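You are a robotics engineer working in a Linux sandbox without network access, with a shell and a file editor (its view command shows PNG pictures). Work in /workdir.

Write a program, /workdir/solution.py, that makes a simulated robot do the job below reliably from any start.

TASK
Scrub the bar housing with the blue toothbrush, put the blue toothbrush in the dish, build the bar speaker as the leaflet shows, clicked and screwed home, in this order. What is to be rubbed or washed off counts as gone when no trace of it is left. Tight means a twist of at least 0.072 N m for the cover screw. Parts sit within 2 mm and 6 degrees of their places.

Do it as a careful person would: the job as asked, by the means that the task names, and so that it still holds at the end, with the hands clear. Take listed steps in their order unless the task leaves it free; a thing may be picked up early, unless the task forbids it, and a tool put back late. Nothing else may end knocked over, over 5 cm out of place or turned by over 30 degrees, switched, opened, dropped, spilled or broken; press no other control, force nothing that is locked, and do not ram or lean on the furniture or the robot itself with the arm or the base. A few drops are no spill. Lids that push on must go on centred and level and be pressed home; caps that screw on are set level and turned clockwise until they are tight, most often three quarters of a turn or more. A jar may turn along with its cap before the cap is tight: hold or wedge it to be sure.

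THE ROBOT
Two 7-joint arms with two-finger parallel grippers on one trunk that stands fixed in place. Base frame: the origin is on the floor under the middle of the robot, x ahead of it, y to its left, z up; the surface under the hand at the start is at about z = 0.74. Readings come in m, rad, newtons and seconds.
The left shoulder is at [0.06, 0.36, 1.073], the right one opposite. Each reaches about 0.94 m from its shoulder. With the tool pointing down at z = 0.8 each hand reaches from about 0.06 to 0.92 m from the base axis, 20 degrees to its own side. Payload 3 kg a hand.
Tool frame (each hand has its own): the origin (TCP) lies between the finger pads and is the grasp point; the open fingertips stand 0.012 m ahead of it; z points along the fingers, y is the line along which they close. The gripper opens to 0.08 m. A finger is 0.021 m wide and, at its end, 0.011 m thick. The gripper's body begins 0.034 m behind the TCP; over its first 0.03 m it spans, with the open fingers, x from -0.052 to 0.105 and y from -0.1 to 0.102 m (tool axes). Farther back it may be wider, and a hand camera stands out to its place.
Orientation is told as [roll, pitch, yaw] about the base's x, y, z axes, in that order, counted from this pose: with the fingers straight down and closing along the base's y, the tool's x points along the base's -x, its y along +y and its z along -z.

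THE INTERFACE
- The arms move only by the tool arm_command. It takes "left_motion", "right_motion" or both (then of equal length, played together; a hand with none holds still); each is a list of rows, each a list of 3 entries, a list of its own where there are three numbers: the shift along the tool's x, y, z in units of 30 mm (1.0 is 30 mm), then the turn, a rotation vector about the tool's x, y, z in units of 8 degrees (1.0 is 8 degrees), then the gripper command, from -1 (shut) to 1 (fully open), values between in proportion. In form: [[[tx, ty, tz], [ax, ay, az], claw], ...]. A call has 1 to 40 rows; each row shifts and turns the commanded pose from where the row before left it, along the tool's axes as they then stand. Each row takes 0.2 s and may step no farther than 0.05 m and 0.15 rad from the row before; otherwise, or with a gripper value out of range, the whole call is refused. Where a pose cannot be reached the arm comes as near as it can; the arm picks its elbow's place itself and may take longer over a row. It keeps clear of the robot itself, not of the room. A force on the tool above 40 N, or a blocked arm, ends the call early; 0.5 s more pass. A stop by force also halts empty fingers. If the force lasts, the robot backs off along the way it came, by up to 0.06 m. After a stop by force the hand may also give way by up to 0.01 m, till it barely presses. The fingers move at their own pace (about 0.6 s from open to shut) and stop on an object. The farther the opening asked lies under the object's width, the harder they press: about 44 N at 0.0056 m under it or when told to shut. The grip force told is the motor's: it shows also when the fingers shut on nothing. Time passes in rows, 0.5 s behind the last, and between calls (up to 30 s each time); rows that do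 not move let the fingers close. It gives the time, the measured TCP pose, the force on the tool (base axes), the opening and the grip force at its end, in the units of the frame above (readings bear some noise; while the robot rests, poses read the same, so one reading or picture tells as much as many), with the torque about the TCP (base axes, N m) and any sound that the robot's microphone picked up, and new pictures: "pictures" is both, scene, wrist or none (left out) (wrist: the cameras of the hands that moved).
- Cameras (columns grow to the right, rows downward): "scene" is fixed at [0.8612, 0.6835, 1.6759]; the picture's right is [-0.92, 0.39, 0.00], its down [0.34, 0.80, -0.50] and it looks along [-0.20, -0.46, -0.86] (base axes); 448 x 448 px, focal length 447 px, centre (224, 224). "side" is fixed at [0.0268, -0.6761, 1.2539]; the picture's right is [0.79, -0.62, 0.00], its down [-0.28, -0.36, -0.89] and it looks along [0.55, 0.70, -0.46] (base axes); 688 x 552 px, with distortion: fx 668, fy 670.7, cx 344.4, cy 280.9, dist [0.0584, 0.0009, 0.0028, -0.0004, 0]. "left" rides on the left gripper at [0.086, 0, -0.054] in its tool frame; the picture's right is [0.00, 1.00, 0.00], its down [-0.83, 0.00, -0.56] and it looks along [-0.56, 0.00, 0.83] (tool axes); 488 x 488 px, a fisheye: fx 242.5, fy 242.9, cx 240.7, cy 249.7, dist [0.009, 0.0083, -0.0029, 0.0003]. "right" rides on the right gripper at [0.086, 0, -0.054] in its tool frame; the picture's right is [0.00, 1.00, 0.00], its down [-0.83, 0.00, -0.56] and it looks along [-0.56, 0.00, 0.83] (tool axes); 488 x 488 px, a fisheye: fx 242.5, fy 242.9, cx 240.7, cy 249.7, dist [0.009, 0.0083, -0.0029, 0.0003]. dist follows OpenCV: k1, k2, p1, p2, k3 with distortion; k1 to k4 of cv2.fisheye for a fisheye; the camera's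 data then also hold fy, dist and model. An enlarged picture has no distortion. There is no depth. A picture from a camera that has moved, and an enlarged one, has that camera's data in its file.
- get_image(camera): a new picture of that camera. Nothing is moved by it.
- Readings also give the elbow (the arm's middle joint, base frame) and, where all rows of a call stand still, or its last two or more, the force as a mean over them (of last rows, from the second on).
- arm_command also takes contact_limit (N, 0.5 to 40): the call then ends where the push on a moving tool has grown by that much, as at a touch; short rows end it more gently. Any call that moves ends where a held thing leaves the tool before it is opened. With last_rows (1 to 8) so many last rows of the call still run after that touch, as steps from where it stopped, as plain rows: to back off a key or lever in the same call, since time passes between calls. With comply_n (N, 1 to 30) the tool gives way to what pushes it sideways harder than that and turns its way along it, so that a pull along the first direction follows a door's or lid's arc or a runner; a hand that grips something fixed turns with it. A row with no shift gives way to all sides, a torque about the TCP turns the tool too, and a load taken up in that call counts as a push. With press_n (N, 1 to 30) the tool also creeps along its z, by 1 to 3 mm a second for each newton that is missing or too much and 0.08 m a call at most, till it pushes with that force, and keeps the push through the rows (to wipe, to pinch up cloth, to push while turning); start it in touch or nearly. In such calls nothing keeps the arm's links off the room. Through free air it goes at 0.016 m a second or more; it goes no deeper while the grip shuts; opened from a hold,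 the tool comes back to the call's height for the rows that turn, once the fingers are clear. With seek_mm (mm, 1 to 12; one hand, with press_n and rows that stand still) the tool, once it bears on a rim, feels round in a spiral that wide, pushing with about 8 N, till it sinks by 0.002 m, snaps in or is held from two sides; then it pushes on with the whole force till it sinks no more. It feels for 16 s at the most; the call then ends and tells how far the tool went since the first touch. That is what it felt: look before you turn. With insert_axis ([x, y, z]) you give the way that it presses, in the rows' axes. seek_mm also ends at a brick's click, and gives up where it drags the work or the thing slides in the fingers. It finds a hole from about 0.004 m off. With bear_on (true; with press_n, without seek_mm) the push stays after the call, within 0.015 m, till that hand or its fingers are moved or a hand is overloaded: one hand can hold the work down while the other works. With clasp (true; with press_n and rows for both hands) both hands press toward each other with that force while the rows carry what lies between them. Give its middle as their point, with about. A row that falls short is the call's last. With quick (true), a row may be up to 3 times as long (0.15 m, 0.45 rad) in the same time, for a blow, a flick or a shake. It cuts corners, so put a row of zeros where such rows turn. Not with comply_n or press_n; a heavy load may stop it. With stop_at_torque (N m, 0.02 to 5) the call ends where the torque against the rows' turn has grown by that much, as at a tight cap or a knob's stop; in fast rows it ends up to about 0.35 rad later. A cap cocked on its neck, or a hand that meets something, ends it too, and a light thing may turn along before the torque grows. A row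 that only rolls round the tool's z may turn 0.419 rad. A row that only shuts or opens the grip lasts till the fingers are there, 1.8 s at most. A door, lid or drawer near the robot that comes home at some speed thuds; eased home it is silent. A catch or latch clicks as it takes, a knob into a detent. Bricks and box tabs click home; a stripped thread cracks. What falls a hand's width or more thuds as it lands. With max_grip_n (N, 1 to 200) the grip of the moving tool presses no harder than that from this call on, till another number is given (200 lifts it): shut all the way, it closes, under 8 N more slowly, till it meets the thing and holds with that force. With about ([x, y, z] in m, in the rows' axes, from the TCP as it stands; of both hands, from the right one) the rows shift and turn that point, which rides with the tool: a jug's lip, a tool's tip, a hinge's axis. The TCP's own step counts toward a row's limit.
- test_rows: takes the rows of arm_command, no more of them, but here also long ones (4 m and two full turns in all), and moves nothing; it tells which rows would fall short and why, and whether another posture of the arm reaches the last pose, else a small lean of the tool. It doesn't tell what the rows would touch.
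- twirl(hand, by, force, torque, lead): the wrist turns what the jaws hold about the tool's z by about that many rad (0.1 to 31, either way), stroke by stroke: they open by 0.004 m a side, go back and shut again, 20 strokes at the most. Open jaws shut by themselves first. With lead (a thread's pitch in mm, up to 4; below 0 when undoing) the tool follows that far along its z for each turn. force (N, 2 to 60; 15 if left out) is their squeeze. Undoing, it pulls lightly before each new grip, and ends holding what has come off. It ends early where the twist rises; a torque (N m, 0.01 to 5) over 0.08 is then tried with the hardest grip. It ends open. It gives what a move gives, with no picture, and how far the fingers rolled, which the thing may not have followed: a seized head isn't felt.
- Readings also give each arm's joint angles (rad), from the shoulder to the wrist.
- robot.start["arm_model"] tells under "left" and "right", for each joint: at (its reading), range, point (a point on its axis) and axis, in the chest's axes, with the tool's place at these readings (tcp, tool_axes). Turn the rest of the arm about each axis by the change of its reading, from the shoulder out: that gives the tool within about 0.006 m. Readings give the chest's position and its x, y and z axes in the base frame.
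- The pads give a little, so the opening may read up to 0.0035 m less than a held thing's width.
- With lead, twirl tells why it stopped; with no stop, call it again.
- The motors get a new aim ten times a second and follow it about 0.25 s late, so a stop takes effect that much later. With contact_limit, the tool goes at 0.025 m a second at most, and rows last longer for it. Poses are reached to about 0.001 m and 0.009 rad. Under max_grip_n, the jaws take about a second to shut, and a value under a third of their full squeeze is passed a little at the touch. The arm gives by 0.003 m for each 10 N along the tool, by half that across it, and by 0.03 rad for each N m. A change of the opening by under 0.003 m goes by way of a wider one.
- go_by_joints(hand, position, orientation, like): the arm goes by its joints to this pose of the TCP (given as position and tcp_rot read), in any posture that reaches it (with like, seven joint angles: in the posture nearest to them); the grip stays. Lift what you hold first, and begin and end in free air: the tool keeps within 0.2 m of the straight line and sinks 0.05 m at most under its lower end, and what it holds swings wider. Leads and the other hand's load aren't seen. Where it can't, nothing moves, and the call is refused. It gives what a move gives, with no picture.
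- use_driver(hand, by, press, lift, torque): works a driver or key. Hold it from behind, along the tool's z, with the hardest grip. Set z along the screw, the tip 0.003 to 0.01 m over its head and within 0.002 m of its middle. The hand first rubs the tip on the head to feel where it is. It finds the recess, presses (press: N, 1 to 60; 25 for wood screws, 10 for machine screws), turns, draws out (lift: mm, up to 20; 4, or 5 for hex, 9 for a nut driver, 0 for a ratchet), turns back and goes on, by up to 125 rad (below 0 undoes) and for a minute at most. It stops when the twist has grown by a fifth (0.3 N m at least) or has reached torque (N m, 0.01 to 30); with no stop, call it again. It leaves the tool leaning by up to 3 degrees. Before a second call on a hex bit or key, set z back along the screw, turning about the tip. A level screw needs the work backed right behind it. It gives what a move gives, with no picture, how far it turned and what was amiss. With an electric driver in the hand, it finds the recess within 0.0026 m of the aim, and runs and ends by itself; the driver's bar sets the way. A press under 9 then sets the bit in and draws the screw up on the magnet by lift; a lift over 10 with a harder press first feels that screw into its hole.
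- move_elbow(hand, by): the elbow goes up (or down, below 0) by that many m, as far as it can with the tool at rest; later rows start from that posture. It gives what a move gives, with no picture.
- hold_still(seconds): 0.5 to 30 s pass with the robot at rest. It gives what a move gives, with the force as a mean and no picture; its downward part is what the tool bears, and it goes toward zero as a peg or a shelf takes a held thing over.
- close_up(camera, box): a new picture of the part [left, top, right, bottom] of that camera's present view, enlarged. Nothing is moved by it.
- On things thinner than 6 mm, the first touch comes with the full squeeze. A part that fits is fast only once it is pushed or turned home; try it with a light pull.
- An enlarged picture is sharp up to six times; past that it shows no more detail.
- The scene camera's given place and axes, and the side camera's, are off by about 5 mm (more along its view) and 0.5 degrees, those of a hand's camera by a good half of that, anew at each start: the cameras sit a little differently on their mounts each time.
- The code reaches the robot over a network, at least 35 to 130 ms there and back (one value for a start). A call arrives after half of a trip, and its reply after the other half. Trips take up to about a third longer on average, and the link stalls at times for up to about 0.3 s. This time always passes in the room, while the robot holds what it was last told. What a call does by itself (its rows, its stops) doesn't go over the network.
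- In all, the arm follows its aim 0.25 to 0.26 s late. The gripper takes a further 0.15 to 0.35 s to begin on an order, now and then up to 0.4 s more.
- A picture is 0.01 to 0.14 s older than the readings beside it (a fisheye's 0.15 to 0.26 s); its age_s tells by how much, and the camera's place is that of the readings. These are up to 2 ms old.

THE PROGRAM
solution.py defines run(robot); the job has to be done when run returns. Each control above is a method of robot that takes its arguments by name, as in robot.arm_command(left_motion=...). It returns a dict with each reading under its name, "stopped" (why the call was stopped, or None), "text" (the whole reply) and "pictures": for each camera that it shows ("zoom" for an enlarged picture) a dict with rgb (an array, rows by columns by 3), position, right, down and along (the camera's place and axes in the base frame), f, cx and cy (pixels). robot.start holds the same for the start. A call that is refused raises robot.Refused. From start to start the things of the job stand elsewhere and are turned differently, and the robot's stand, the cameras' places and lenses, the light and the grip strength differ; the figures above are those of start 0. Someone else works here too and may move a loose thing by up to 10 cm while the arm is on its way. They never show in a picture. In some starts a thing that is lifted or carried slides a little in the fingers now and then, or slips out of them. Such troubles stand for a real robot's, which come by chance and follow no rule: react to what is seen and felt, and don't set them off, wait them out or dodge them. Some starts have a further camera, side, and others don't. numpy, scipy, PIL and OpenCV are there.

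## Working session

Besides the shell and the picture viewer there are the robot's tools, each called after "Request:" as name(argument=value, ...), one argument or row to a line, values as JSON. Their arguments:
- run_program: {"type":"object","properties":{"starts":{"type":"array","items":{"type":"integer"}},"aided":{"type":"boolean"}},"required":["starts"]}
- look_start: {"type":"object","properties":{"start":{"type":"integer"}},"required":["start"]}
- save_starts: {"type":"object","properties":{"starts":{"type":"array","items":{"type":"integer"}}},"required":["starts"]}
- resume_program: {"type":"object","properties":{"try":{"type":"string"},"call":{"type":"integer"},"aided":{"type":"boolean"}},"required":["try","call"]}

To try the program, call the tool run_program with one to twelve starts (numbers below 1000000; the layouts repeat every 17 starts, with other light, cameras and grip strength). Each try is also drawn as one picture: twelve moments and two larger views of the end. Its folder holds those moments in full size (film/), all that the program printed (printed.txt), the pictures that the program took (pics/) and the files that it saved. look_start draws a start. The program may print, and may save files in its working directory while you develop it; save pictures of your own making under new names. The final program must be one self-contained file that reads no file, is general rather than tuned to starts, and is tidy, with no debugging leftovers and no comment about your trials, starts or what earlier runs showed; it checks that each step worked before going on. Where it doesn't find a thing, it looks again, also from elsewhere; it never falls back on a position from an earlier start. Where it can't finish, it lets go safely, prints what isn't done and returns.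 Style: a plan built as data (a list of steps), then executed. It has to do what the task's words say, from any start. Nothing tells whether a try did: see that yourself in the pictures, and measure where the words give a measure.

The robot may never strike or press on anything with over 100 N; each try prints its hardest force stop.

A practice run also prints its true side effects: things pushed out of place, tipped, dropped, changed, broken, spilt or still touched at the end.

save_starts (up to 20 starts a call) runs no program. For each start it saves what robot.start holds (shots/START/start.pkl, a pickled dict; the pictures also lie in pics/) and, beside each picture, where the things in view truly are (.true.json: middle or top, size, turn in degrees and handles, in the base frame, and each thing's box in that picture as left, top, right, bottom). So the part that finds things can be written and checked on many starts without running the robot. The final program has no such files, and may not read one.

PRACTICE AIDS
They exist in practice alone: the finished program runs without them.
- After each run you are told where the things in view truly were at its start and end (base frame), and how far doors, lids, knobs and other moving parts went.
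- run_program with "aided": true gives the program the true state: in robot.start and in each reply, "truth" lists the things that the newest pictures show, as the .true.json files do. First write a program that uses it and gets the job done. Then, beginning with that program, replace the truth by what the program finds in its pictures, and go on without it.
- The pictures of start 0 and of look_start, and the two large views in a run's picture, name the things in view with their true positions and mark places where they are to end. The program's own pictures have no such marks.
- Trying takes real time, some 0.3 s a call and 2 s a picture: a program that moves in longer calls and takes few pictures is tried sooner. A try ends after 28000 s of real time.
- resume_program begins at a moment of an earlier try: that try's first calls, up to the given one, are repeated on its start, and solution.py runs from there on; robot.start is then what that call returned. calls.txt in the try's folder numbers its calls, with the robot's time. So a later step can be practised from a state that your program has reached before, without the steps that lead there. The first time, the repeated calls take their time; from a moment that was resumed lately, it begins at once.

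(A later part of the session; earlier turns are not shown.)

```bash
cd /workdir; cat src/7_bench.py
```

```text
# ---------------------------------------------------------------------------------------------------------------------
# Finding, taking and setting down

LOOSE = [(COVER, 1), (DISH, 1), (BOARD, 1), (BRUSH, 1), (BATTERY, 1), (TUBE, 2), (DRIVER, 2), (CLAMP, 2), (GASKET, 2),
         (PLUG, 1), (FOOT, 2), (SCREW, 4)]
WORK_AREA = np.array([(-140, -620), (480, 600)])  # around the housing
BACKGROUND = np.array([(200, -400), (600, 400)])
SAG = 0.45  # from which on an arm is straightened
TALLEST, LOW = 235, 25  # the heights of the tallest thing that may stand on the mat, and of the usual ones


@dataclass(frozen=True)
class Seat:
    """Where a kind belongs on a base, how hard it is pushed home, and from how high at the most it is let go."""
    kind: Kind
    base: Kind
    place: tuple
    push: float = 3
    clicks: bool = False
    drop: float = 0
    slack: float = 1.2  # how far above its place it may be felt to stop
    play: float = 3.5  # how far to the side it may be seen to sit
    leeway: tuple = ((pose(), 0),)  # changes of the place that will do, with their costs

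    def goals(self, base):
        turns = [pose(yaw=yaw) for yaw in np.arange(self.kind.turns) * 360 / self.kind.turns]
        poses, costs = zip(*[(raised(base.pose @ frame(self.place) @ change @ turn, self.drop), cost)
                             for change, cost in self.leeway for turn in turns])
        return Goals(np.array(poses), np.array(costs, float))


class Bench:
    """What is known of the bench, and the two arms that work at it."""

    def __init__(self, robot):
        self.left, self.right = Arm(robot, "left"), Arm(robot, "right")
        self.bodies = []  # all that is known to be there
        self.mounted = []  # the housing, and what moves with it
        self.leads = []  # doubtful sightings
        self.litter = Relief([], BENCH)  # whatever else is seen on the mat
        self.shunned = []  # tool poses of the grasps that the present step has tried
        self.unfit = []  # what the present try has found and cannot take
        self.veer = 0  # the yaw that is added to all looks, so that each try of a step sees things from elsewhere
        self.ground = TABLE + TALLEST  # until the tall things are known, they may be anywhere
        self.area = None

    def one(self, kind):
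        for body in [*self.mounted, *self.bodies]:
            if body.kind is kind:
                return body
        raise Setback(f"the {kind.name} is missing")

    def without(self, *bodies):
        return [body for body in self.bodies if body not in bodies]

    def arms_for(self, point):
        """Both arms, first the one on the point's side of the housing."""
        middle = self.mounted[0].middle[1] if self.mounted else 0
        return [self.left, self.right][::1 if point[1] > middle - 1 else -1]

    def park(self, arm):
        goal = frame(arm.shoulder * (1, 1.7, 1) + (450, 0, -20)) @ DOWN
        if norm(arm.tool[:3, 3] - goal[:3, 3]) > 20:
            self.move(arm, goal)

    def travel(self, arm, goal):
        """Bring the tool to the goal, with the other arm out of the way."""
        self.park(self.right if arm is self.left else self.left)
        self.move(arm, goal)

    def move(self, arm, goal):
        """Go straight up, over all that is in the way, and straight down to the goal."""
        relief = Relief(self.without(arm.load), BENCH, self.ground)
        if arm.sag > SAG:
            clear = raised(arm.aim, max(45 + 45 * arm.sag * bool(arm.load) - arm.room(relief, arm.aim, 40), 0))
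            if np.isfinite(arm.strain(clear)):
                arm.follow([clear])
                arm.straighten()
        way = arm.way_to(goal)
        lack = np.maximum(16 - arm.room(relief, way, 20), 0)
        way[:, 2, 3] = arched(way[:, 2, 3] + lack)
        arm.follow(map(arm.within_reach, [way[0]] * 3 * int(lack[0] > 1) + list(way[1:])), rest=1)
        if lack[-1] > 1 and arm.feel_down(goal, 5, 6):
            arm.rise(15)
            raise Setback(f"the {arm.name} hand met something on its way down")
        if arm.sag > SAG and arm.room(relief, goal, 40) > 40 + 45 * arm.sag * bool(arm.load):
            arm.straighten()

    def look(self, arm, point, size, distance=None, yaw=0, lean=0):
        others = self.without(arm.load)
        screens = [body for body in others if body.gap(point) > 1]
        distance = max(distance or max(170, 0.9 * size), 270 if arm.load else 0)
        relief = Relief(others, BENCH, self.ground)
        self.travel(arm, vantage(arm, point, distance, yaw + self.veer, lean, relief, screens))
        view = arm.picture(point, size)
        view.hand += [replace(arm.load)] if arm.load else []
        return view

    def examine(self, arm, body, turn=0):
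        """Pictures from above and from the side: of the body, or of both its ends if it is long."""
        size, yaw = np.clip(2 * body.shape.radius + 50, 90, 150), arm.yaw + turn
        ends = [150, -150] if body.shape.radius > 150 else [0]
        return [self.look(arm, carried(body.pose, (0, end, body.shape.middle[2] + 5)), size, 140, yaw, lean)
                for end, leans in zip(ends, [(35, 0), (0, 35)]) for lean in leans]

    def find_housing(self):
        """Look for the housing from where the hands are, then from other places."""
        area = np.array([(250, -450), (900, 450)])
        views = [arm.picture(arm.tool[:3, 3] * (1, 0.5, 0) + UP * TABLE, 560) for arm in (self.left, self.right)]
        for point in [None, *(np.array([x, y, TABLE]) for x in (450, 620) for y in (120, -120))]:
            if point is not None:
                views.append(self.look(self.arms_for(point)[0], point, 500, 400))
            for fit in search(FULL_NEST, views, [(TABLE, area)], [])[:1]:
                if fit.good:
                    self.mounted = [Body(HOUSING, fit.body.pose @ pose(yaw=180 * (fit.body.pose[0, 0] < 0)))]
                    self.bodies = [Body(NEST, fit.body.pose), *self.mounted]
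                    return
        raise Setback("the housing is not to be seen")

    def survey(self, shift=(0, 0), yaw=0):
        """Pictures of the whole work area from above."""
        places = [(x, y) for k, y in enumerate(range(440, -441, -220)) for x in (0, 270)[::(-1) ** k]]
        points = [np.r_[self.mounted[0].middle[:2] + place + shift, TABLE] for place in places]
        return [self.look(self.arms_for(point)[0], point, 340, 370, yaw) for point in points]

    def note(self, kind, count, views, area=None):
        """Search the views for that many of the kind; what is sure goes among the bodies, the rest among the leads."""
        plate = TABLE + NEST_PLATE, np.quantile(self.one(NEST).corners[:, :2], (0, 1), axis=0)
        floors = [(TABLE, self.area if area is None else area)] + [plate] * int(kind.shape.radius < 20)
        fits = search(kind, views, floors, self.bodies, count)
        sure = [fit.body for fit in fits[:count] if fit.good]
        self.bodies += sure
        self.leads += [fit.body for fit in fits if fit.body not in sure and fit.quality > 0.4 * kind.least]
        return sure

    def note_litter(self, views, low, high):
        """Note what the views show on the mat between these corners, apart from the known bodies."""
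        grid = Grid(BENCH.low + np.multiply(BENCH.index(low), BENCH.cell), high, BENCH.cell)
        maps, seen = mosaic(views, ["mat"], grid, TABLE + 8, self.bodies)
        bare = Relief(self.bodies, grid).under(grid.places(), 4) == TABLE
        strange = cv2.morphologyEx((seen & bare & (maps["mat"] < 0.1)).astype(np.uint8), cv2.MORPH_OPEN, grid.disc(2))
        self.litter.heights[BENCH.index(grid.places()[seen | ~bare])] = TABLE + 16.0 * strange[seen | ~bare]
        self.litter.widened.clear()

    def calibrate(self, arm):
        """Measure the housing from several sides, and with it where the camera sits on the hand."""
        housing = self.mounted[0]
        views = [self.look(arm, carried(housing.pose, (0, arm.side * y, 20)), 150, 180, yaw, lean)
                 for y, yaw, lean in [(140, -90, 30), (140, 60, 30), (0, 0, 25), (-140, -45, 0)]]
        fit, arm.eye.mount = max((fit_mount(replace(housing, pose=housing.pose @ pose(yaw=flip)), views,
                                            [self.one(NEST)]) for flip in (0, 180)), key=lambda entry: entry[0].edges)
        if fit.edges < 0.5 or norm(change_between(MOUNT, arm.eye.mount)[3:]) > 1.3:
            arm.eye.mount = MOUNT
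            raise Setback(f"the {arm.name} camera's pictures of the housing do not agree")
        housing.pose, housing.views = fit.body.pose, housing.views + tuple(views)

    def look_around(self):
        self.ground = TABLE + TALLEST
        self.find_housing()
        views = self.survey()
        self.area = mat_area(views, self.mounted[0].middle[:2] + WORK_AREA)
        for kind, area in [(TOOL_BLOCK, self.area), (LEAFLET, self.mounted[0].middle[:2] + BACKGROUND)]:
            if not self.note(kind, 1, views, area):
                views += self.survey((40, 60), -120)
                if not self.note(kind, 1, views, area):
                    raise Setback(f"the {kind.name} is not to be seen")
        self.note_drivers(views)
        self.ground, self.leads = TABLE + LOW, []
        views.append(self.look(self.right, self.one(TOOL_BLOCK).pose[:3, 3] + (52, 0, 0), 260, 280, 180))
        self.calibrate(self.right)
        self.calibrate(self.left)
        self.area = mat_area(views, self.area + [[-15], [15]])
        self.refit(self.one(TOOL_BLOCK), views, (2, 2, 0, 0, 0, 1))
        self.note_drivers(views)
        self.refit(self.one(LEAFLET), views, (3, 4, 0, 0, 0, 1))
        for kind, count in LOOSE:
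            self.note(kind, count, views)
        self.note_litter(views, *self.area)

    def note_drivers(self, views):
        """Tell by their colours in which of the block's two holes each driver stands."""
        stand = self.one(TOOL_BLOCK)
        orders = [[Body(kind, stand.pose @ pose(yaw=flip) @ pose(0, y, 6)) for kind, y in
                   [(ELECTRIC_DRIVER, 42), (HAND_DRIVER, -42)]] for flip in (0, 180)]
        drivers = max(orders, key=lambda order: sum(view.colour_match(body, body.pose[None], [])[0][0]
                                                    for body in order for view in views))
        stand.pose = drivers[0].pose @ pose(0, -42, -6)
        self.bodies = [body for body in self.bodies if body.kind not in (ELECTRIC_DRIVER, HAND_DRIVER)] + drivers

    def refit(self, body, views, spread=(1.2, 1.2, 0, 0, 0, 0.3)):
        """Measure a known body anew; all that is mounted moves as one."""
        fit = measure([Guess(body, spread)], views, self.without(body))
        if fit.good:
            change = fit.body.pose @ inv(body.pose)
            for moved in self.mounted if body in self.mounted else [body]:
                moved.pose = change @ moved.pose
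        return fit.good

    def floors(self, point, reach, *without):
        """The heights of the wide surfaces within that reach of the point, the widest first."""
        wide = [body for body in self.without(*without) if body.shape.radius > 100 and body.kind is not LEAFLET]
        heights = Relief(wide, around(point, reach, 1)).heights
        levels, counts = np.unique(heights // 4, return_counts=True)
        return [float(np.median(heights[heights // 4 == levels[k]])) for k in np.argsort(-counts)
                if counts[k] > 0.04 * heights.size]

    def inspect(self, lead, reach):
        """Look down on the lead's place; returns the thing, if it is within that reach, as one of the bodies."""
        self.bodies, kind = self.without(lead), lead.kind
        size = 2 * (kind.shape.radius + reach) + 30
        view = self.look(self.arms_for(lead.middle)[0], lead.middle, size)
        area = np.clip(lead.middle[:2] + [[-reach], [reach]], *self.area)
        fits = search(kind, [view], [(floor, area) for floor in self.floors(lead.middle, reach)], self.bodies)
        found = [fit.body for fit in fits[:1] if fit.good]
        self.bodies += found
        self.note_litter([view], lead.middle - size / 2, lead.middle + size / 2)
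        return found[0] if found else None

    def find(self, kind, first=None):
        """A loose thing of this kind, seen from close by. Looks where it was, then around there, then everywhere."""
        for everywhere in (False, True):
            if everywhere:
                self.note(kind, 1, self.survey((45, -self.veer / 2), -150))
            known = [body for body in self.without(*self.mounted, *self.unfit) if body.kind is kind]
            for lead in sorted(known, key=lambda body: body is not first):
                body = self.inspect(lead, 15)
                if not body and (lead := self.inspect(lead, 115)):
                    body = self.inspect(lead, 15)
                if body:
                    return body
            for lead in [lead for lead in self.leads if lead.kind is kind]:
                self.leads.remove(lead)
                if body := self.inspect(lead, 15):
                    return body
        raise Setback(f"the {kind.name} is not to be seen")

    def choose_grasp(self, body, goals, shunned):
        """The arm that is to take the body to one of the goals, and its grasp; or None."""
        site = Site(self.bodies, body.middle, self.litter)
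        goal_site = Site(self.without(body), goals.poses[0, :3, 3], self.litter)
        for arm in self.arms_for(body.middle):
            if grasp := best_grasp(arm, body, site, goals, goal_site, shunned):
                return arm, grasp

    def look_again(self, arm, body):
        """Measure the body anew, with a further picture from where the hand is."""
        view, others = arm.picture(body.middle, min(2 * body.shape.radius + 30, 160)), self.without(body)
        floor = self.floors(body.middle, 4, body)[0]
        guesses = [Guess(body, (1, 1, 1, 1, 1, 0 if spins(body.kind, body.pose) else 2), None, 0.88, TABLE),
                   *ways_to_lie(body, floor, 1, 2), *other_rests(body, floor)]
        fit = measure(guesses, [*body.views, view], others, tries=6)
        if not refine(Guess(fit.body, np.zeros(6)), [view], others).good:
            body.views = ()
            raise Setback(f"the {body.kind.name} is no longer where it was seen")
        body.pose, body.views = fit.body.pose, (*body.views, view)

    def take(self, body, goals):
        """Take hold of the body in a way that suits the goals; returns the arm that holds it, or None if none can."""
        shunned = list(self.shunned)
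        for _ in range(3):
            if not (choice := self.choose_grasp(body, goals, shunned)):
                return None
            (arm, grasp), seen = choice, body.pose
            self.shunned.append(body.pose @ grasp.before)
            arm.open(grasp.opening)
            self.travel(arm, raised(body.pose @ grasp.before, 40))
            self.look_again(arm, body)
            if norm(change_between(seen, body.pose) / (2, 2, 2, 4, 4, 4)) < 1:
                break
        tool, body.views = body.pose @ grasp.before, ()
        arm.follow([raised(tool, 30)])
        touched = arm.feel_down(tool, 5, 4)
        if touched and (arm.tool - tool)[2, 3] > 2:
            arm.rise(30)
            raise Setback(f"a finger met something beside the {body.kind.name}")
        if not touched and norm(arm.tool[:3, 3] - tool[:3, 3]) > 1.0:
            arm.follow([tool])
        off = change_between(np.eye(4), inv(arm.tool) @ tool) * (1, 0, 1, 0, 1, 0)
        arm.shut(grasp.grip.force)
        if not -3.5 < arm.opening - grasp.grip.width < 2:
            arm.open(grasp.opening)
            arm.rise(30)
            raise Setback(f"the fingers missed the {body.kind.name}")
        arm.load, arm.hold = body, nudged(np.eye(4), off) @ inv(grasp.after)
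        arm.width, arm.origin = grasp.grip.width, arm.tool @ arm.hold
        return arm

    def check_hold(self, arm, view):
        """Measure how the load sits in the fingers: as before, squared up by the pads, or after sliding in them."""
        pads, skew = view.tool @ pose(z=8), np.degrees(np.arcsin(arm.hold[1, 2] * np.sign(arm.hold[2, 2])))
        guesses = []
        for share in np.linspace(0, 1, int(abs(skew) / 3) + 1):
            body = replace(arm.load, pose=pads @ pose(roll=share * skew) @ pose(z=-8) @ arm.hold)
            guesses += [Guess(body, (0.5, 0.3 + abs(skew) / 20, 0.15, 1, 1.2, 1), pads),
                        Guess(body, (3, 0.4, 3, 2, 6, 2), pads, odds=0.7)]
        fit = measure(guesses, [view], [], len(guesses))
        if fit.edges < 0.4:
            slid = [Guess(replace(arm.load, pose=pads @ pose(pitch=pitch) @ pose(z=-8) @ arm.hold),
                          (4, 0.5, 4, 3, 5, 3), pads) for pitch in range(-30, 31, 15)]
            fit = max(fit, measure(slid, [view], []), key=lambda fit: fit.edges)
        if fit.edges > 0.35:
            arm.hold = inv(view.tool) @ fit.body.pose
            arm.load.pose = arm.tool @ arm.hold
        return fit.edges > 0.35

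    def lack(self, arm, tool, side, below):
        """By how much the tool pose must be raised for the fingers and the load to have that much room."""
        relief = Relief(self.without(arm.load), around(carried(tool, arm.hold[:3, 3]), arm.load.shape.radius + 90, 0.5))
        return below - relief.headroom(arm.tips(tool), side)

    def best_goal(self, arm, goals):
        site = Site(self.without(arm.load), goals.poses[0, :3, 3], self.litter)
        for ease in (0, 3):
            grip, width = inv(arm.hold) @ pose(z=-ease), arm.width - ease
            cost, goal = goals.best(arm, grip, arm.posture(arm.tool)[2], width, site)
            if np.isfinite(cost):
                return goal
        raise Setback(f"the {arm.load.kind.name} cannot be set down as it is held")

    def let_go(self, arm):
        arm.ease()
        arm.open(max(arm.opening + 3.3, arm.width + 2))
        arm.rise(52)

    def put_back(self, arm):
        """Set the load down where it was taken."""
        tool = arm.origin @ inv(arm.hold)
        self.travel(arm, raised(tool, 20))
        arm.feel_down(raised(tool, -2), 3)
        self.let_go(arm)

    def clutter(self, *without):
        """A relief of all but these bodies, in which the litter and the table beyond the mat stand out as well."""
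        relief, places = Relief(self.without(*without), BENCH), BENCH.places()[..., :2]
        relief.heights = np.maximum(relief.heights, self.litter.heights)
        relief.heights[((places < self.area[0]) | (places > self.area[1])).any(-1)] += 10
        return relief

    def free_spot(self, arm):
        """A place on the mat that is within easy reach of the arm and has much room around it."""
        places, heights = BENCH.places(TABLE), self.clutter().heights
        room = np.min([BENCH.cell * cv2.distanceTransform((heights < TABLE + high).astype(np.uint8), cv2.DIST_L2, 3)
                       - more for high, more in [(1, 0), (25, 50), (60, 130)]], axis=0)
        worth = np.minimum(room, 70) - 0.1 * np.abs(norm((places - arm.shoulder)[..., :2], axis=-1) - 450)
        return places[np.unravel_index(worth.argmax(), worth.shape)]

    def set_aside(self, body):
        """Move the body to a free spot: upright if the hand can turn it so far, else with its top to the arm's side.
        Returns whether a hand could take it."""
        arm = self.arms_for(body.middle)[0]
        spot = self.free_spot(arm)
        self.note_litter([self.look(arm, spot, 260)], spot - 130, spot + 130)
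        spot = self.free_spot(arm)
        poses = np.array([frame(spot) @ pose(yaw=yaw) @ resting(body.kind, rest)
                          for rest in body.kind.rests for yaw in range(0, 360, 15)])
        outward = arm.side * unit(np.cross(UP, spot - arm.shoulder))
        goals = Goals(poses, angle_between(poses[:, :3, 2], UP + 0.4 * outward) / 12)
        if not (arm := self.take(body, goals)):
            return False
        goal = self.best_goal(arm, goals)
        self.travel(arm, raised(goal, 15) @ inv(arm.hold))
        self.check_hold(arm, arm.picture(body.middle, 2 * min(body.shape.radius, 50) + 50))
        arm.feel_down(raised(goal, -3) @ inv(arm.hold))
        self.let_go(arm)
        return True
```

```bash
cd /workdir; cat src/8_job.py
```

```text
# ---------------------------------------------------------------------------------------------------------------------
# The job

BRISTLES = np.array([0, -94, -2])  # the foremost tips, in the brush's frame
BRUSH_SLOPE = 57  # at which the floor's push and its drag balance about the pads
STROKE = [(-25, 3), (-25, 3), (-25, -2.2), (-25, -2.2), (-8, -2.2), (8, -2.2), (25, -2.2), (26, 4)]  # ahead and up
SCREW_SET, SCREW_HOME = 2.3, -3.0  # the height of a screw's tip in the cover's frame
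SCREW_HEAD = (0, 0, 13.8)
TIGHT = 30  # the cost of a grasp with little room
EIGHTHS = range(0, 360, 45)
DRIVER_TURNS = np.array([pose(yaw=way) @ pose(roll=lean) @ pose(yaw=yaw - way) for lean in (0, 2, 4, 6, 9, 13, 18)
                         for way in EIGHTHS[:8 if lean else 1] for yaw in EIGHTHS])
HAND_TURNS = np.array([pose(pitch=-lean) @ pose(yaw=yaw) @ DOWN for lean in (0, 20) for yaw in EIGHTHS])
IN_DISH = tuple((pose(x, y, 12 + z + 1.6 * slope, -slope, roll) @ pose(z=-12, yaw=turn),
                 (y - x) / 10 + abs(roll) / 8 + (z + 1.6 * slope) / 2 + turn / 90)
                for x, y, z, roll, slope, turn in product((0, -10, -19), (0, 13), (2, 7, 13, 20, 28, 36, 45, 55),
                                                          (12, 0, -12, -19, -26, -33, -40), (0, 8, 16), (0, 180)))


class Job(Bench):
    """The steps of the job. Each may be tried again after a setback, and goes on from the state that it finds."""

    def __init__(self, robot):
        super().__init__(robot)
        self.at_work = None  # the thing that the present step has begun with
        self.unchecked = None  # the arm, the part and the place of an insertion that is yet to be looked at
        self.stain = None  # the points of the housing's floor that were dirty at first
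        self.bouts = []  # the tracks that are yet to be rubbed
        self.driver_axes = None  # of the electric driver as it stood, in the tool block's frame

    def arm_with(self, kind):
        return next((arm for arm in (self.left, self.right) if arm.load and arm.load.kind is kind), None)

    def holding(self, kind, goals):
        """The arm that holds a thing of this kind, which is picked up first if need be."""
        if arm := self.arm_with(kind):
            return arm
        self.return_driver()
        for _ in range(5):
            if not (self.at_work and self.at_work.views):
                self.at_work = self.find(kind, self.at_work)
            if arm := self.take(self.at_work, goals):
                return arm
            if not (self.set_aside(self.at_work) or self.rake_out()):
                print(f"neither hand can take the {kind.name} as it lies")
                self.unfit.append(self.at_work)
                self.at_work = None
        raise Setback(f"neither hand can bring the {kind.name} to its place")

    def dirt(self, views, contrast):
        """The points of the housing's floor, in its frame, that look yellower than the rest by the contrast."""
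        housing = self.one(HOUSING)
        grid = around((0, 0), (35, 170), 1)
        points = grid.places(FLOOR + 0.2)
        bare = Relief([Body(HOUSING, pose())], grid, 0).under(points, 3) < FLOOR + 1
        bare &= np.hypot(points[..., 0], np.abs(points[..., 1]) - 118) > 28
        placed, votes = carried(housing.pose, points[bare]), np.zeros(grid.size)
        for view in views:
            shown = view.shows(placed, self.bodies)
            if shown.sum() > 300:
                tint = sample(blurred(view.tint, 2), view.project(placed)[0][:, None])[:, 0]
                yellow = tint[:, 0] - tint[:, 1]
                votes[bare] += shown * ((yellow > np.quantile(yellow[shown], 0.4) + contrast) - 0.4)
        return points[cv2.morphologyEx(np.uint8(votes > 0), cv2.MORPH_OPEN, grid.disc(2)) > 0]

    def brush_pose(self, y):
        """The brush across the housing, head down and toward the robot, with its foremost bristles on the floor."""
        return self.one(HOUSING).pose @ pose(0, y, FLOOR, BRUSH_SLOPE, 0, -90) @ frame(-BRISTLES)

    def rub(self, arm, y):
        """One bout of strokes across the floor. Only those with the head leading press: the others would turn the
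        brush in the fingers."""
        goal, ahead = self.brush_pose(y), -self.one(HOUSING).pose[:3, 0]
        if slant(goal @ inv(arm.hold)) > 66:
            self.put_back(arm)
            raise Setback("the toothbrush has turned too far in the fingers")
        self.travel(arm, raised(goal, 30) @ inv(arm.hold))
        self.check_hold(arm, arm.picture(carried(arm.load.pose, (0, -20, 12)), 130))
        tool = arm.line_up(goal @ inv(arm.hold), carried(arm.hold, BRISTLES))
        if arm.feel_down(raised(tool, 5), 5) or not arm.feel_down(raised(tool, -6), 1, 2):
            arm.rise(20)
            raise Setback("the bristles do not meet the floor where they should")
        arm.follow([frame(ahead * far + UP * high) @ arm.aim for far, high in [(0, 4), *STROKE * 12, (0, 20)]])

    def look_for_dirt(self, y, contrast):
        point = carried(self.one(HOUSING).pose, (0, y, FLOOR))
        views = [self.look(self.right, point, 150, 180, yaw, 25) for yaw in (60, -60)]
        self.refit(self.one(HOUSING), views)
        return self.dirt(views, contrast)

    def plan_bouts(self, dirt):
        """The tracks to rub: twice each half of the stain in which there is dirt."""
        middle = np.median(self.stain[:, 1])
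        self.bouts = [middle + 9 * side for side in SIGNS if (side * (dirt[:, 1] - middle) > -3).any()] * 2

    def find_stain(self):
        dirt = self.dirt(self.one(HOUSING).views, 0.15)
        if len(dirt) < 100:
            dirt = np.vstack([self.look_for_dirt(y, 0.1) for y in (-70, 70)])
        if not len(dirt):
            raise Setback("no dirt is to be seen in the housing")
        self.stain = dirt[(np.abs(dirt - np.median(dirt, axis=0)) < (33, 24, 1)).all(1)]
        self.plan_bouts(self.stain)

    def scrub(self):
        y = np.median(self.stain[:, 1])
        while self.bouts:
            self.rub(self.holding(BRUSH, Goals(self.brush_pose(y)[None], np.zeros(1))), self.bouts[0])
            del self.bouts[0]
        dirt = self.look_for_dirt(y, 0.06)
        dirt = dirt[norm(dirt[:, None] - self.stain, axis=2).min(1) < 2]
        if len(dirt):
            self.plan_bouts(dirt)
            raise Setback("some dirt is left")

    def lay_in_dish(self):
        seat, dish = Seat(BRUSH, DISH, (0, 0, 4), leeway=IN_DISH), self.find(DISH)
        arm = self.holding(BRUSH, seat.goals(dish))
        brush = arm.load
        arm.feel_down(self.hover(arm, seat, dish) @ inv(arm.hold), 4, 2)
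        self.let_go(arm)
        brush.pose, dish = dish.pose, self.find(DISH)
        grid = around(dish.middle, 130, 1)
        maps, _ = mosaic(dish.views, ["blue"], grid, TABLE + 12, [])
        within = (np.abs(carried(inv(dish.pose), grid.places())[..., :2]) < (31, 115)).all(-1)
        if (maps["blue"][within] > 0.5).sum() < 150:
            raise Setback("the toothbrush is not in the dish")

    def hover(self, arm, seat, base):
        """Hold the load just over its seat and measure both; returns the pose that it is to have."""
        goal = inv(base.pose) @ self.best_goal(arm, seat.goals(base))
        tool = base.pose @ goal @ inv(arm.hold)
        self.travel(arm, raised(tool, max(self.lack(arm, tool, 6, 6), 3)))
        view = arm.picture(arm.load.pose[:3, 3], np.clip(2 * arm.load.shape.radius + 50, 90, 150))
        if not self.check_hold(arm, view) and not self.veer:
            raise Setback(f"the {seat.kind.name} does not sit in the fingers as it should")
        if not self.refit(base, [view]) and base.kind is DISH:
            raise Setback("the dish is no longer where it was seen")
        return base.pose @ goal

    def insert(self, arm, seat, base):
        """Bring the load into its seat and push it home; returns its place on the base. A part that is in its seat
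        but does not click is left there, since the fingers themselves may be in its way."""
        for _ in range(3):
            goal = self.hover(arm, seat, base)
            tool, arm.clicked = arm.line_up(goal @ inv(arm.hold), arm.hold[:3, 3]), False
            if not arm.feel_down(raised(tool, max(self.lack(arm, tool, 1.5, 2), 2)), 3):
                arm.feel_down(raised(tool, -3 - seat.drop))
            for effort in range(4):
                high = (arm.load.pose - goal)[2, 3] - seat.slack
                if arm.clicked or (effort >= (3 if seat.clicks else seat.push > 0) and high < 1.5 * seat.clicks):
                    return inv(base.pose) @ raised(goal, -seat.drop)
                if not seat.push or effort == 3:
                    break
                arm.press(seat.push + 4 * effort * (high < 0), **({"seek_mm": 3} if effort and high > 0 else {}))
            arm.ease()
            arm.rise(10)
        raise Setback(f"the {seat.kind.name} does not go home")

    def sits(self, arm, part, base, place, play, slack=1.8):
        """Look whether the part is at this place of the base, and note where it is."""
        tilt, round_ = min(40 / part.shape.radius, 1), part.kind.turns == 24
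        for turn in (0, 100):
            part.pose = base.pose @ place
            views = self.examine(arm, part, turn)
            self.refit(base, views)
            part.pose = base.pose @ place
            guesses = [Guess(part, (1.2, 1.2, 0.5, tilt, tilt, 0 if round_ else 1.5)),
                       Guess(part, (4, 4, 4, 6 * tilt, 6 * tilt, 0 if round_ else 5), odds=0.8)]
            fit = measure(guesses, views, self.without(part, arm.load))
            miss, high = change_between(part.pose, fit.body.pose), (fit.body.corners - part.corners)[:, 2].max()
            if fit.good:
                part.pose, part.views = fit.body.pose, tuple(views[::-1])
                if norm(miss[:2]) < play and high < slack and norm(miss[3:]) < 5.5:
                    return True
        return False

    def mount(self, seat):
        base = self.one(seat.base)
        if not self.unchecked:
            arm = self.holding(seat.kind, seat.goals(base))
            try:
                self.unchecked = arm, arm.load, self.insert(arm, seat, base)
            except Setback:
                if arm.load:
                    self.put_back(arm)
                raise
        arm, part, place = self.unchecked
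        if arm.load:
            self.let_go(arm)
        seen, self.unchecked = self.sits(arm, part, base, place, seat.play), None
        if not (arm.clicked if seat.clicks else seen):
            raise Setback(f"the {seat.kind.name} does not sit in its place")
        self.mounted.append(part)

    def measure_housing(self):
        housing = self.one(HOUSING)
        if not self.refit(housing, self.examine(self.left, housing), (1.5, 1.5, 0, 0, 0, 0.5)):
            raise Setback("the housing is no longer where it was seen")

    def take_driver(self):
        if self.right.load:
            return
        tool, stand = self.one(ELECTRIC_DRIVER), self.one(TOOL_BLOCK)
        tool.views = [self.look(self.right, tool.pose[:3, 3] + UP * 150, 230, yaw=yaw, lean=30) for yaw in (-60, 30)]
        self.refit(stand, tool.views, (2, 2, 0, 0, 0, 1))
        hole = stand.pose @ frame(DRIVER_HOLE)
        fit = measure([Guess(replace(tool, pose=hole @ pose(yaw=yaw)), (0.7, 0.7, 0.5, 1.5, 1.5, 8), hole,
                             odds=0.85 if yaw else 1) for yaw in (0, 90, 180, 270)], tool.views, self.without(tool))
        if not fit.good:
            raise Setback("the electric driver is not in its block")
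        tool.pose = fit.body.pose
        self.driver_axes = levelled(inv(stand.pose) @ tool.pose, UP)[:3, :3]
        if self.take(tool, Goals(tool.pose[None], np.zeros(1))) is not self.right:
            raise Setback("the right hand cannot take the electric driver")

    def driver_pose(self, site, *tips):
        """The easiest pose of the driver with its tip at the first point and room to go to the others; or None."""
        arm = self.right
        paths = np.array([frame(tip) @ DRIVER_TURNS @ inv(arm.hold) for tip in tips])
        sight = carried(paths[0], np.linspace(arm.hold[:3, 3], MOUNT[:3, 3], 30)[1:])
        costs = 2 * angle_between(DRIVER_TURNS[:, :3, 2], UP) + 3 * (site.bench.headroom(sight, 4) < 0)
        costs += np.abs(arm.posture(paths[0])[2] - arm.posture(arm.tool)[2]) / 200 + arm.strain(paths).max(0)
        for tools in paths:
            if (free := np.isfinite(costs)).any():
                costs[free] += site.cost(arm, tools[free], arm.opening)
                costs[free] += tightness(site.close, arm.tips(tools[free]), **FINGER_ROOM)
        if np.isfinite(costs.min()):
            return frame(tips[0]) @ DRIVER_TURNS[costs.argmin()]

    def bring_bit(self, goal, height):
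        """Hold the driver that high over this pose and measure how it sits; returns a close picture of the place."""
        arm = self.right
        self.travel(arm, raised(goal, height) @ inv(arm.hold))
        views = [arm.picture(goal[:3, 3], 70), arm.picture(carried(arm.load.pose, (0, 0, 130)), 130)]
        fit = measure([Guess(arm.load, (2, 0.4, 2.5, 0.7, 2.5, 1), arm.tool @ pose(z=8))], views, [])
        if not fit.good:
            raise Setback("the electric driver does not sit in the fingers as it should")
        arm.load.pose, arm.hold = fit.body.pose, inv(arm.tool) @ fit.body.pose
        return views[0]

    def drive(self, screw):
        """Set the bit on a screw that stands in its hole, and run the driver."""
        arm, head = self.right, carried(screw.pose, SCREW_HEAD)
        goal = self.driver_pose(Site(self.without(screw, arm.load), head, self.litter), head)
        if goal is None:
            raise Setback("the electric driver cannot get at the screw")
        fit = measure([Guess(screw, (1, 1, 0.1, 2, 2, 0))], [self.bring_bit(goal, 8)], self.without(screw))
        if not fit.good:
            raise Setback("the screw is not where it was seen")
        goal[:3, 3] = carried(fit.body.pose, SCREW_HEAD)
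        arm.follow([arm.line_up(raised(goal, 5) @ inv(arm.hold), arm.hold[:3, 3])], rest=1)
        arm.call("use_driver", hand=arm.name, by=125, press=10, lift=4, torque=0.2)
        arm.aim, missed = arm.tool, "no recess" in arm.reading["text"]
        arm.rise(8)
        inward = unit((self.one(COVER).middle - head) * (0, 1, 0))
        arm.feel_down(frame(12 * inward) @ arm.aim, 4, 6)  # if the bit sticks, the nest holds the housing back
        arm.rise(10)
        if missed:
            raise Setback("the bit has not found the screw's recess")

    def tighten(self, place):
        cover = self.one(COVER)
        screw = min((body for body in self.mounted if body.kind is SCREW),
                    key=lambda body: norm(body.middle - carried(cover.pose, (*place, 0))))
        self.take_driver()
        is_home = partial(self.sits, self.right, screw, cover, pose(*place, SCREW_HOME), 2, 1)
        if not (self.veer and is_home()):
            self.drive(screw)
            if not is_home():
                raise Setback("the screw is not home")

    def ways_out(self, body, stroke):
        """The directions in which a stroke brings the body nearer to a place with room for the hand, best first."""
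        clutter, relief = self.clutter(body), Relief(self.without(body), BENCH)
        passable, open_ = (clutter.under(BENCH.places(), body.shape.radius + more) < body.corners[:, 2].min() + 2
                           for more in (0, 16))
        far = np.full(BENCH.size, 1e4, np.float32)
        for place in around(body.middle, 360, 30).places(TABLE + 20).reshape(-1, 3):
            tools = frame(place) @ HAND_TURNS
            if open_[BENCH.index(place)] and len(tools := tools[np.isfinite(self.right.strain(tools))]):
                roomy = relief.headroom(self.right.bulk(tools), 15) > 0
                far[BENCH.index(place)] = 40 * (len(HAND_TURNS) - roomy.sum())
        for _ in range(90):
            far = np.where(passable, np.minimum(far, cv2.erode(far, BENCH.disc(6)) + np.float32(18 - 12 * open_)), far)
        far = np.minimum(far, cv2.erode(far, BENCH.disc(body.shape.radius + 6)) + 60)
        ways = unit(circle(20, 0))[1:]
        paths = body.middle + ways[:, None] * np.linspace(0, stroke, 8)[:, None]
        core = (carried(body.pose, body.shape.skin[0][::20]) - body.middle) * (0.7, 0.7, 1)
        free = (relief.headroom(paths[..., None, :] + core) > -1.5).all(1)
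        left = far[BENCH.index(paths[:, 3:])].mean(1)
        return [ways[k] for k in np.argsort(left) if free[k] and left[k] < min(far[BENCH.index(body.middle)], 1e3) + 5]

    def shove(self, body, vain):
        """Push the body a little way with the driver's bit, in none of the vain ways; returns the way, or None."""
        arm, floor, stroke = self.right, body.corners[:, 2].min(), max(2 * body.shape.radius, 25)
        site = Site(self.without(body, arm.load), body.middle, self.litter)
        for way in self.ways_out(body, stroke):
            behind = body.middle - way * np.arange(100)[:, None]
            start = np.r_[behind[np.argmax(body.gap(behind) > 7), :2], floor + 2.5]
            goal = self.driver_pose(site, *(start + way * length for length in np.linspace(0, stroke + 4, 3)))
            if goal is not None and all(angle_between(way, other) > 25 for other in vain):
                self.bring_bit(goal, 25)
                arm.feel_down(arm.line_up(goal @ inv(arm.hold), arm.hold[:3, 3]), 4)
                arm.feel_down(frame(way * (stroke + 4)) @ arm.aim, 4, 4)
                arm.follow([frame(-4 * way) @ arm.aim, frame(30 * UP - 4 * way) @ arm.aim])
                body.pose = frame(way * stroke) @ body.pose
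                return way

    def rake_out(self):
        """Shove the thing at work out of its corner until a hand can get at it; returns whether one can."""
        self.take_driver()
        vain = []
        for _ in range(20):
            tool, body, before = self.right.load, self.at_work, self.at_work.middle
            tool.pose = self.right.origin  # what counts is the room with the driver back in its block
            choice = self.choose_grasp(body, Goals(body.pose[None], np.zeros(1)), [])
            if (choice and choice[1].cost < TIGHT) or (way := self.shove(body, vain)) is None:
                break
            self.at_work = self.inspect(body, 45) or self.find(body.kind)
            vain = [*vain, way] if norm(self.at_work.middle - before) < 3 else []
        self.return_driver()
        return bool(choice)

    def return_driver(self):
        if arm := self.arm_with(ELECTRIC_DRIVER):
            seat = Seat(ELECTRIC_DRIVER, TOOL_BLOCK, DRIVER_HOLE, slack=5, leeway=[(frame(axes=self.driver_axes), 0)])
            self.insert(arm, seat, self.one(TOOL_BLOCK))
            self.let_go(arm)

    def hands_clear(self):
        for arm in (self.left, self.right):
            if arm.load:
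                self.put_back(arm)
            self.park(arm)


def mounting(kind, base, *places, **how):
    return [(f"fit the {kind.name}", Job.mount, Seat(kind, base, place, **how)) for place in places]


PLAN = [
    ("look around", Job.look_around),
    ("find the dirt", Job.find_stain),
    ("scrub the housing", Job.scrub),
    ("put the toothbrush in the dish", Job.lay_in_dish),
    *mounting(BATTERY, HOUSING, (0, 56, FLOOR)),
    *mounting(GASKET, HOUSING, (0, 118, FLOOR), (0, -118, FLOOR), push=0, drop=11.5, play=1.7),
    *mounting(BOARD, HOUSING, (0, 0, 25.6)),
    *mounting(DRIVER, HOUSING, (0, 118, 17.7), (0, -118, 17.7), play=1.7),
    *mounting(PLUG, BOARD, (11, -8, 3), push=12, clicks=True, drop=1.5),
    *mounting(CLAMP, HOUSING, (0, 118, 30.8), (0, -118, 30.8), push=6, clicks=True),
    *mounting(TUBE, HOUSING, (0, 181, FLOOR), (0, -181, FLOOR), push=10),
    ("measure the housing", Job.measure_housing),
    *mounting(COVER, HOUSING, (0, 0, 31.1), push=6),
    *mounting(FOOT, COVER, (0, 181, 22.3), (0, -181, 22.3), push=10, clicks=True),
    *mounting(SCREW, COVER, *((*place, SCREW_SET) for place in SCREW_PLACES), push=2),
    *(("tighten a cover screw", Job.tighten, place) for place in SCREW_PLACES),
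    ("put the electric driver back", Job.return_driver),
    ("take the hands clear", Job.hands_clear),
]


def carry_out(job, name, action, *arguments):
    """Do one step of the plan, with further tries after setbacks; returns whether it is done."""
    job.at_work, job.unchecked, job.shunned = None, None, []
    for job.veer in (0, 60, -60, 120, -120, 30):
        job.unfit = []
        try:
            action(job, *arguments)
            return True
        except Setback as setback:
            print(f"{name}: {setback}")
    return False


def run(robot):
    job = Job(robot)
    for number, step in enumerate(PLAN):
        if not carry_out(job, *step):
            carry_out(job, *PLAN[-1])
            print("Not done:", "; ".join(name for name, *_ in PLAN[number:-1]))
            return
    print("The job is done.")
```

```bash
cd /workdir; cat src/6_plans.py src/3_relief.py
```

```text
# ---------------------------------------------------------------------------------------------------------------------
# Choosing where to look from and how to take hold

BENCH = Grid((150, -850), (1250, 850), 2)
FINGER_ROOM = dict(sides=[(0.5, 7), (1.5, 3), (3, 0)], least=0, enough=2.5)
BULK_ROOM = dict(sides=[(7, 6), (12, 2), (20, 0)], least=3, enough=10)
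GAPS = [(5, 0), (2.5, 1.5)]  # between an open finger and the thing, and what so little costs


def tightness(relief, points, sides, least, enough):
    """The cost of the room beside and below each set of points; infinite where there is less than the least below."""
    rooms = np.array([relief.headroom(points, side) for side, _ in sides])
    costs = 4 * (np.maximum(enough - rooms, 0) / (enough - least)) ** 2 + [[cost] for _, cost in sides]
    return np.where(rooms > least, costs, np.inf).min(0)


def slant(tools):
    return angle_between(tools[..., :3, 2], -UP)


class Site:
    """A place for the hand to work at. `litter` tells the heights of whatever else may lie there."""

    def __init__(self, bodies, point, litter):
        self.bench, self.close, self.litter = Relief(bodies, BENCH), Relief(bodies, around(point, 120, 0.5)), litter

    def admits(self, tools, opening):
        """A quick test of tool poses, by the corners of the hand and of the fingertips."""
        tips = [(x, y * (opening / 2 + out), 12) for x in (-9, 9) for y in SIGNS for out in (0, 11.5)]
        return (self.bench.headroom(carried(tools, HAND_CORNERS), 7) > BULK_ROOM["least"]) & \
            (self.close.headroom(carried(tools, tips), 0.5) > FINGER_ROOM["least"])

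    def cost(self, arm, tools, opening):
        tips, bulk = carried(tools, fingers(opening)), arm.bulk(tools)
        cluttered = (self.litter.headroom(tips) < 0) | (self.litter.headroom(bulk, 6) < 0)
        return tightness(self.close, tips, **FINGER_ROOM) + tightness(self.bench, bulk, **BULK_ROOM) + 6 * cluttered


@dataclass
class Goals:
    """Poses of which any will do for a thing, with what each costs."""
    poses: np.ndarray
    costs: np.ndarray

    def ease(self, arm, grips, twists):
        """The tool poses for each grip and goal, and their costs in open space."""
        tools = self.poses @ grips[..., None, :, :]
        turning = np.abs(arm.posture(tools)[2] - twists[..., None]) / 200
        return tools, self.costs + arm.strain(tools) + slant(tools) / 12 + turning

    def best(self, arm, grip, twist, opening, site):
        """The cost and the pose of the goal that is easiest with this grip."""
        tools, costs = self.ease(arm, grip, np.array(twist))
        within = np.isfinite(costs) & site.admits(tools, opening)
        costs[~within] = np.inf
        if within.any():
            costs[within] += site.cost(arm, tools[within], opening)
        return costs.min(), self.poses[costs.argmin()]


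@dataclass
class Grasp:
    """The tool's pose in the thing's frame before and after the fingers shut, and the opening for coming down."""
    grip: Grip = None
    before: np.ndarray = None
    after: np.ndarray = None
    opening: float = 0
    cost: float = 45


@cache
def grip_poses(grip, sideways, roll, skew):
    """The tool's poses for the grip, rolled and skewed so far about the pads' touch: before and after the fingers
    shut, and their costs. With `sideways` they include those that come from the thing's side."""
    tilts = grip.tilts + (60, -60, 75, -75, 90, -90) * sideways
    choices = np.array([(*top, *rest) for top, *rest in product(grip.tops, grip.yaws, tilts, grip.bites,
                                                                (0, 3.5, -3.5, 6.5, -6.5))])
    tops, (yaws, tilts, bites, offsets) = choices[:, :3], choices[:, 3:].T
    touches, turns, pads = np.tile(np.eye(4), (3, len(choices), 1, 1))
    turns[:, :3, :3] = Rotation.from_euler("ZY", np.c_[yaws, tilts + 180], degrees=True).as_matrix()
    touches[:, :3, 3], pads[:, :3, 3] = tops - np.outer(bites / 2, UP), np.c_[offsets, 0 * bites, bites / 2 - 12]
    costs = 4 * (1 - bites / grip.bites[0]) + (offsets / 4) ** 2 + norm(tops - grip.tops[0], axis=1) / 20
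    return *(inv(grip.lying) @ touches @ pose(yaw=yaw) @ turns @ pose(roll=roll) @ pads for yaw in (skew, 0)), costs


def best_grasp(arm, body, site, goals, goal_site, shunned=()):
    """The cheapest grasp with which the arm can take the body and bring it to one of the goals, or None."""
    best, bar = Grasp(), Grasp.cost  # the bar counts on part of the tightness at the goal that the best grasp has
    ways = [(7 * rank + 0.7 * abs(roll) + 0.3 * abs(skew), grip, roll, skew)
            for rank, grip in enumerate(body.kind.grips) for roll in (0, 5, -5, 10, -10, 15, -15)
            for skew in (grip.skews if body.pose[2] @ grip.lying[2] > 0.9 else [0])]
    for least, grip, roll, skew in sorted(ways, key=lambda way: way[0]):
        if least >= bar:
            break
        befores, afters, costs = grip_poses(grip, len(body.kind.rests) > 1, roll, skew)
        span = (grip.width + 26 * np.sin(np.radians(abs(skew)))) / np.cos(np.radians(skew))
        tools = body.pose @ befores
        twists = arm.posture(tools)[2]
        costs = least + costs + arm.strain(tools) + slant(tools) / 12 + np.abs(twists) / 200
        costs += 5 * np.any([norm(tools[:, :3, :3] - tool[:3, :3], axis=(1, 2)) < 0.4 for tool in shunned], axis=0)
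        near = (costs < bar) & np.any([site.admits(tools, span + 2 * gap) for gap, _ in GAPS], axis=0)
        bounds = np.full(len(costs), np.inf)  # the costs in open space
        bounds[near] = costs[near] + goals.ease(arm, afters[near], twists[near])[1].min(-1)
        for picks in np.array_split(np.argsort(bounds), len(bounds) // 30 + 1):
            picks = picks[bounds[picks] < bar]
            if not len(picks):
                break
            rooms = np.array([site.cost(arm, tools[picks], span + 2 * gap) + cost for gap, cost in GAPS])
            for pick, room, which in zip(picks, rooms.min(0), rooms.argmin(0)):
                if bounds[pick] + room < bar:
                    cost = costs[pick] + room + goals.best(arm, afters[pick], twists[pick], grip.width, goal_site)[0]
                    if cost < best.cost:
                        best = Grasp(grip, befores[pick], afters[pick], span + 2 * GAPS[which][0], cost)
                        bar = 0.4 * cost + 0.6 * (bounds[pick] + room)
    return best if best.grip else None


def vantage(arm, point, distance, yaw, lean, relief, bodies):
    """A tool pose from which the camera sees the point, about from that distance and yaw, and leaning so far."""
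    sights = (8,) if arm.load else (24, 8)  # between the fingers' direction and the line of sight
    choices = np.array(list(product(range(0, 360, 15), (0, 15, 30), (0, 40, 90, 160), sights)))
    tools = np.array([frame(point) @ pose(pitch=-lean - more, yaw=yaw + turn) @ pose(z=distance + back, pitch=sight)
                      @ DOWN @ frame(-MOUNT[:3, 3]) for turn, more, back, sight in choices])
    costs = np.abs((choices[:, 0] + 180) % 360 - 180) / 70 + choices[:, 1:] @ (0.15, 0.02, -0.02)
    costs += 2 * arm.strain(tools)
    best, least = None, np.inf
    for k in np.argsort(costs):
        if costs[k] >= least:
            break
        if arm.room(relief, tools[k], 20) > 15:
            marks = circle(6, 4) + point
            hidden = np.any([body.hides(marks, carried(tools[k], MOUNT[:3, 3])) for body in bodies] or [[0]], axis=0)
            if costs[k] + 12 * hidden.mean() < least:
                best, least = tools[k], costs[k] + 12 * hidden.mean()
    if best is None:
        raise Setback(f"the {arm.name} hand finds no place to look from")
    return best


def arched(heights):
    """The lowest arch that stays above these heights."""
    steps = np.arange(len(heights))
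    return np.max([np.interp(steps, ends, heights[list(ends)], -np.inf, -np.inf) for ends in combinations(steps, 2)], 0)
# ---------------------------------------------------------------------------------------------------------------------
# The bench seen from above

class Grid:
    """Square cells over a level rectangle: rows run along x, columns along y."""

    def __init__(self, low, high, cell):
        self.low, self.cell = np.array(low[:2], float), cell
        self.size = tuple(np.ceil((np.array(high[:2]) - self.low) / cell).astype(int) + 1)

    def places(self, z=0.0):
        x, y = (np.indices(self.size) * self.cell) + self.low[:, None, None]
        return np.stack([x, y, np.broadcast_to(z, self.size)], -1)

    def index(self, points):
        cells = np.clip(np.rint((points[..., :2] - self.low) / self.cell), 0, np.subtract(self.size, 1)).astype(int)
        return cells[..., 0], cells[..., 1]

    def disc(self, radius):
        steps = np.arange(-int(radius / self.cell), int(radius / self.cell) + 1) * self.cell
        return (np.hypot(*np.meshgrid(steps, steps)) <= radius + 0.2 * self.cell).astype(np.uint8)


class Relief:
    """The heights and colours of the bodies' upper sides. What stays above it can come and go vertically."""

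    def __init__(self, bodies, grid, ground=TABLE):
        self.grid, self.widened = grid, {}
        self.heights, self.colours = np.full(grid.size, ground, np.float32), np.zeros(grid.size, "U6")
        places = grid.places()
        for body in bodies:
            for solid in body.shape.solids:
                rows, columns = grid.index(carried(body.pose, solid.corners))
                window = np.s_[rows.min():rows.max() + 1, columns.min():columns.max() + 1]
                planes = solid.planes @ inv(body.pose)
                steep = np.where(np.abs(planes[:, 2]) < 1e-4, 1e-4, planes[:, 2])
                levels = -(places[window][..., :2] @ planes[:, :2].T + planes[:, 3]) / steep
                top = levels[..., steep > 0].min(-1)
                higher = (top >= levels[..., steep < 0].max(-1)) & (top > self.heights[window])
                self.heights[window][higher], self.colours[window][higher] = top[higher], solid.colour or ""

    def under(self, points, margin=0.0):
        """The greatest height within the margin of each point."""
        if margin not in self.widened:
            self.widened[margin] = cv2.dilate(self.heights, self.grid.disc(margin))
        return self.widened[margin][self.grid.index(points)]

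    def headroom(self, points, margin=0.0):
        return (points[..., 2] - self.under(points, margin)).min(-1)


def around(point, half, cell):
    return Grid(np.subtract(point[:2], half), np.add(point[:2], half), cell)
```

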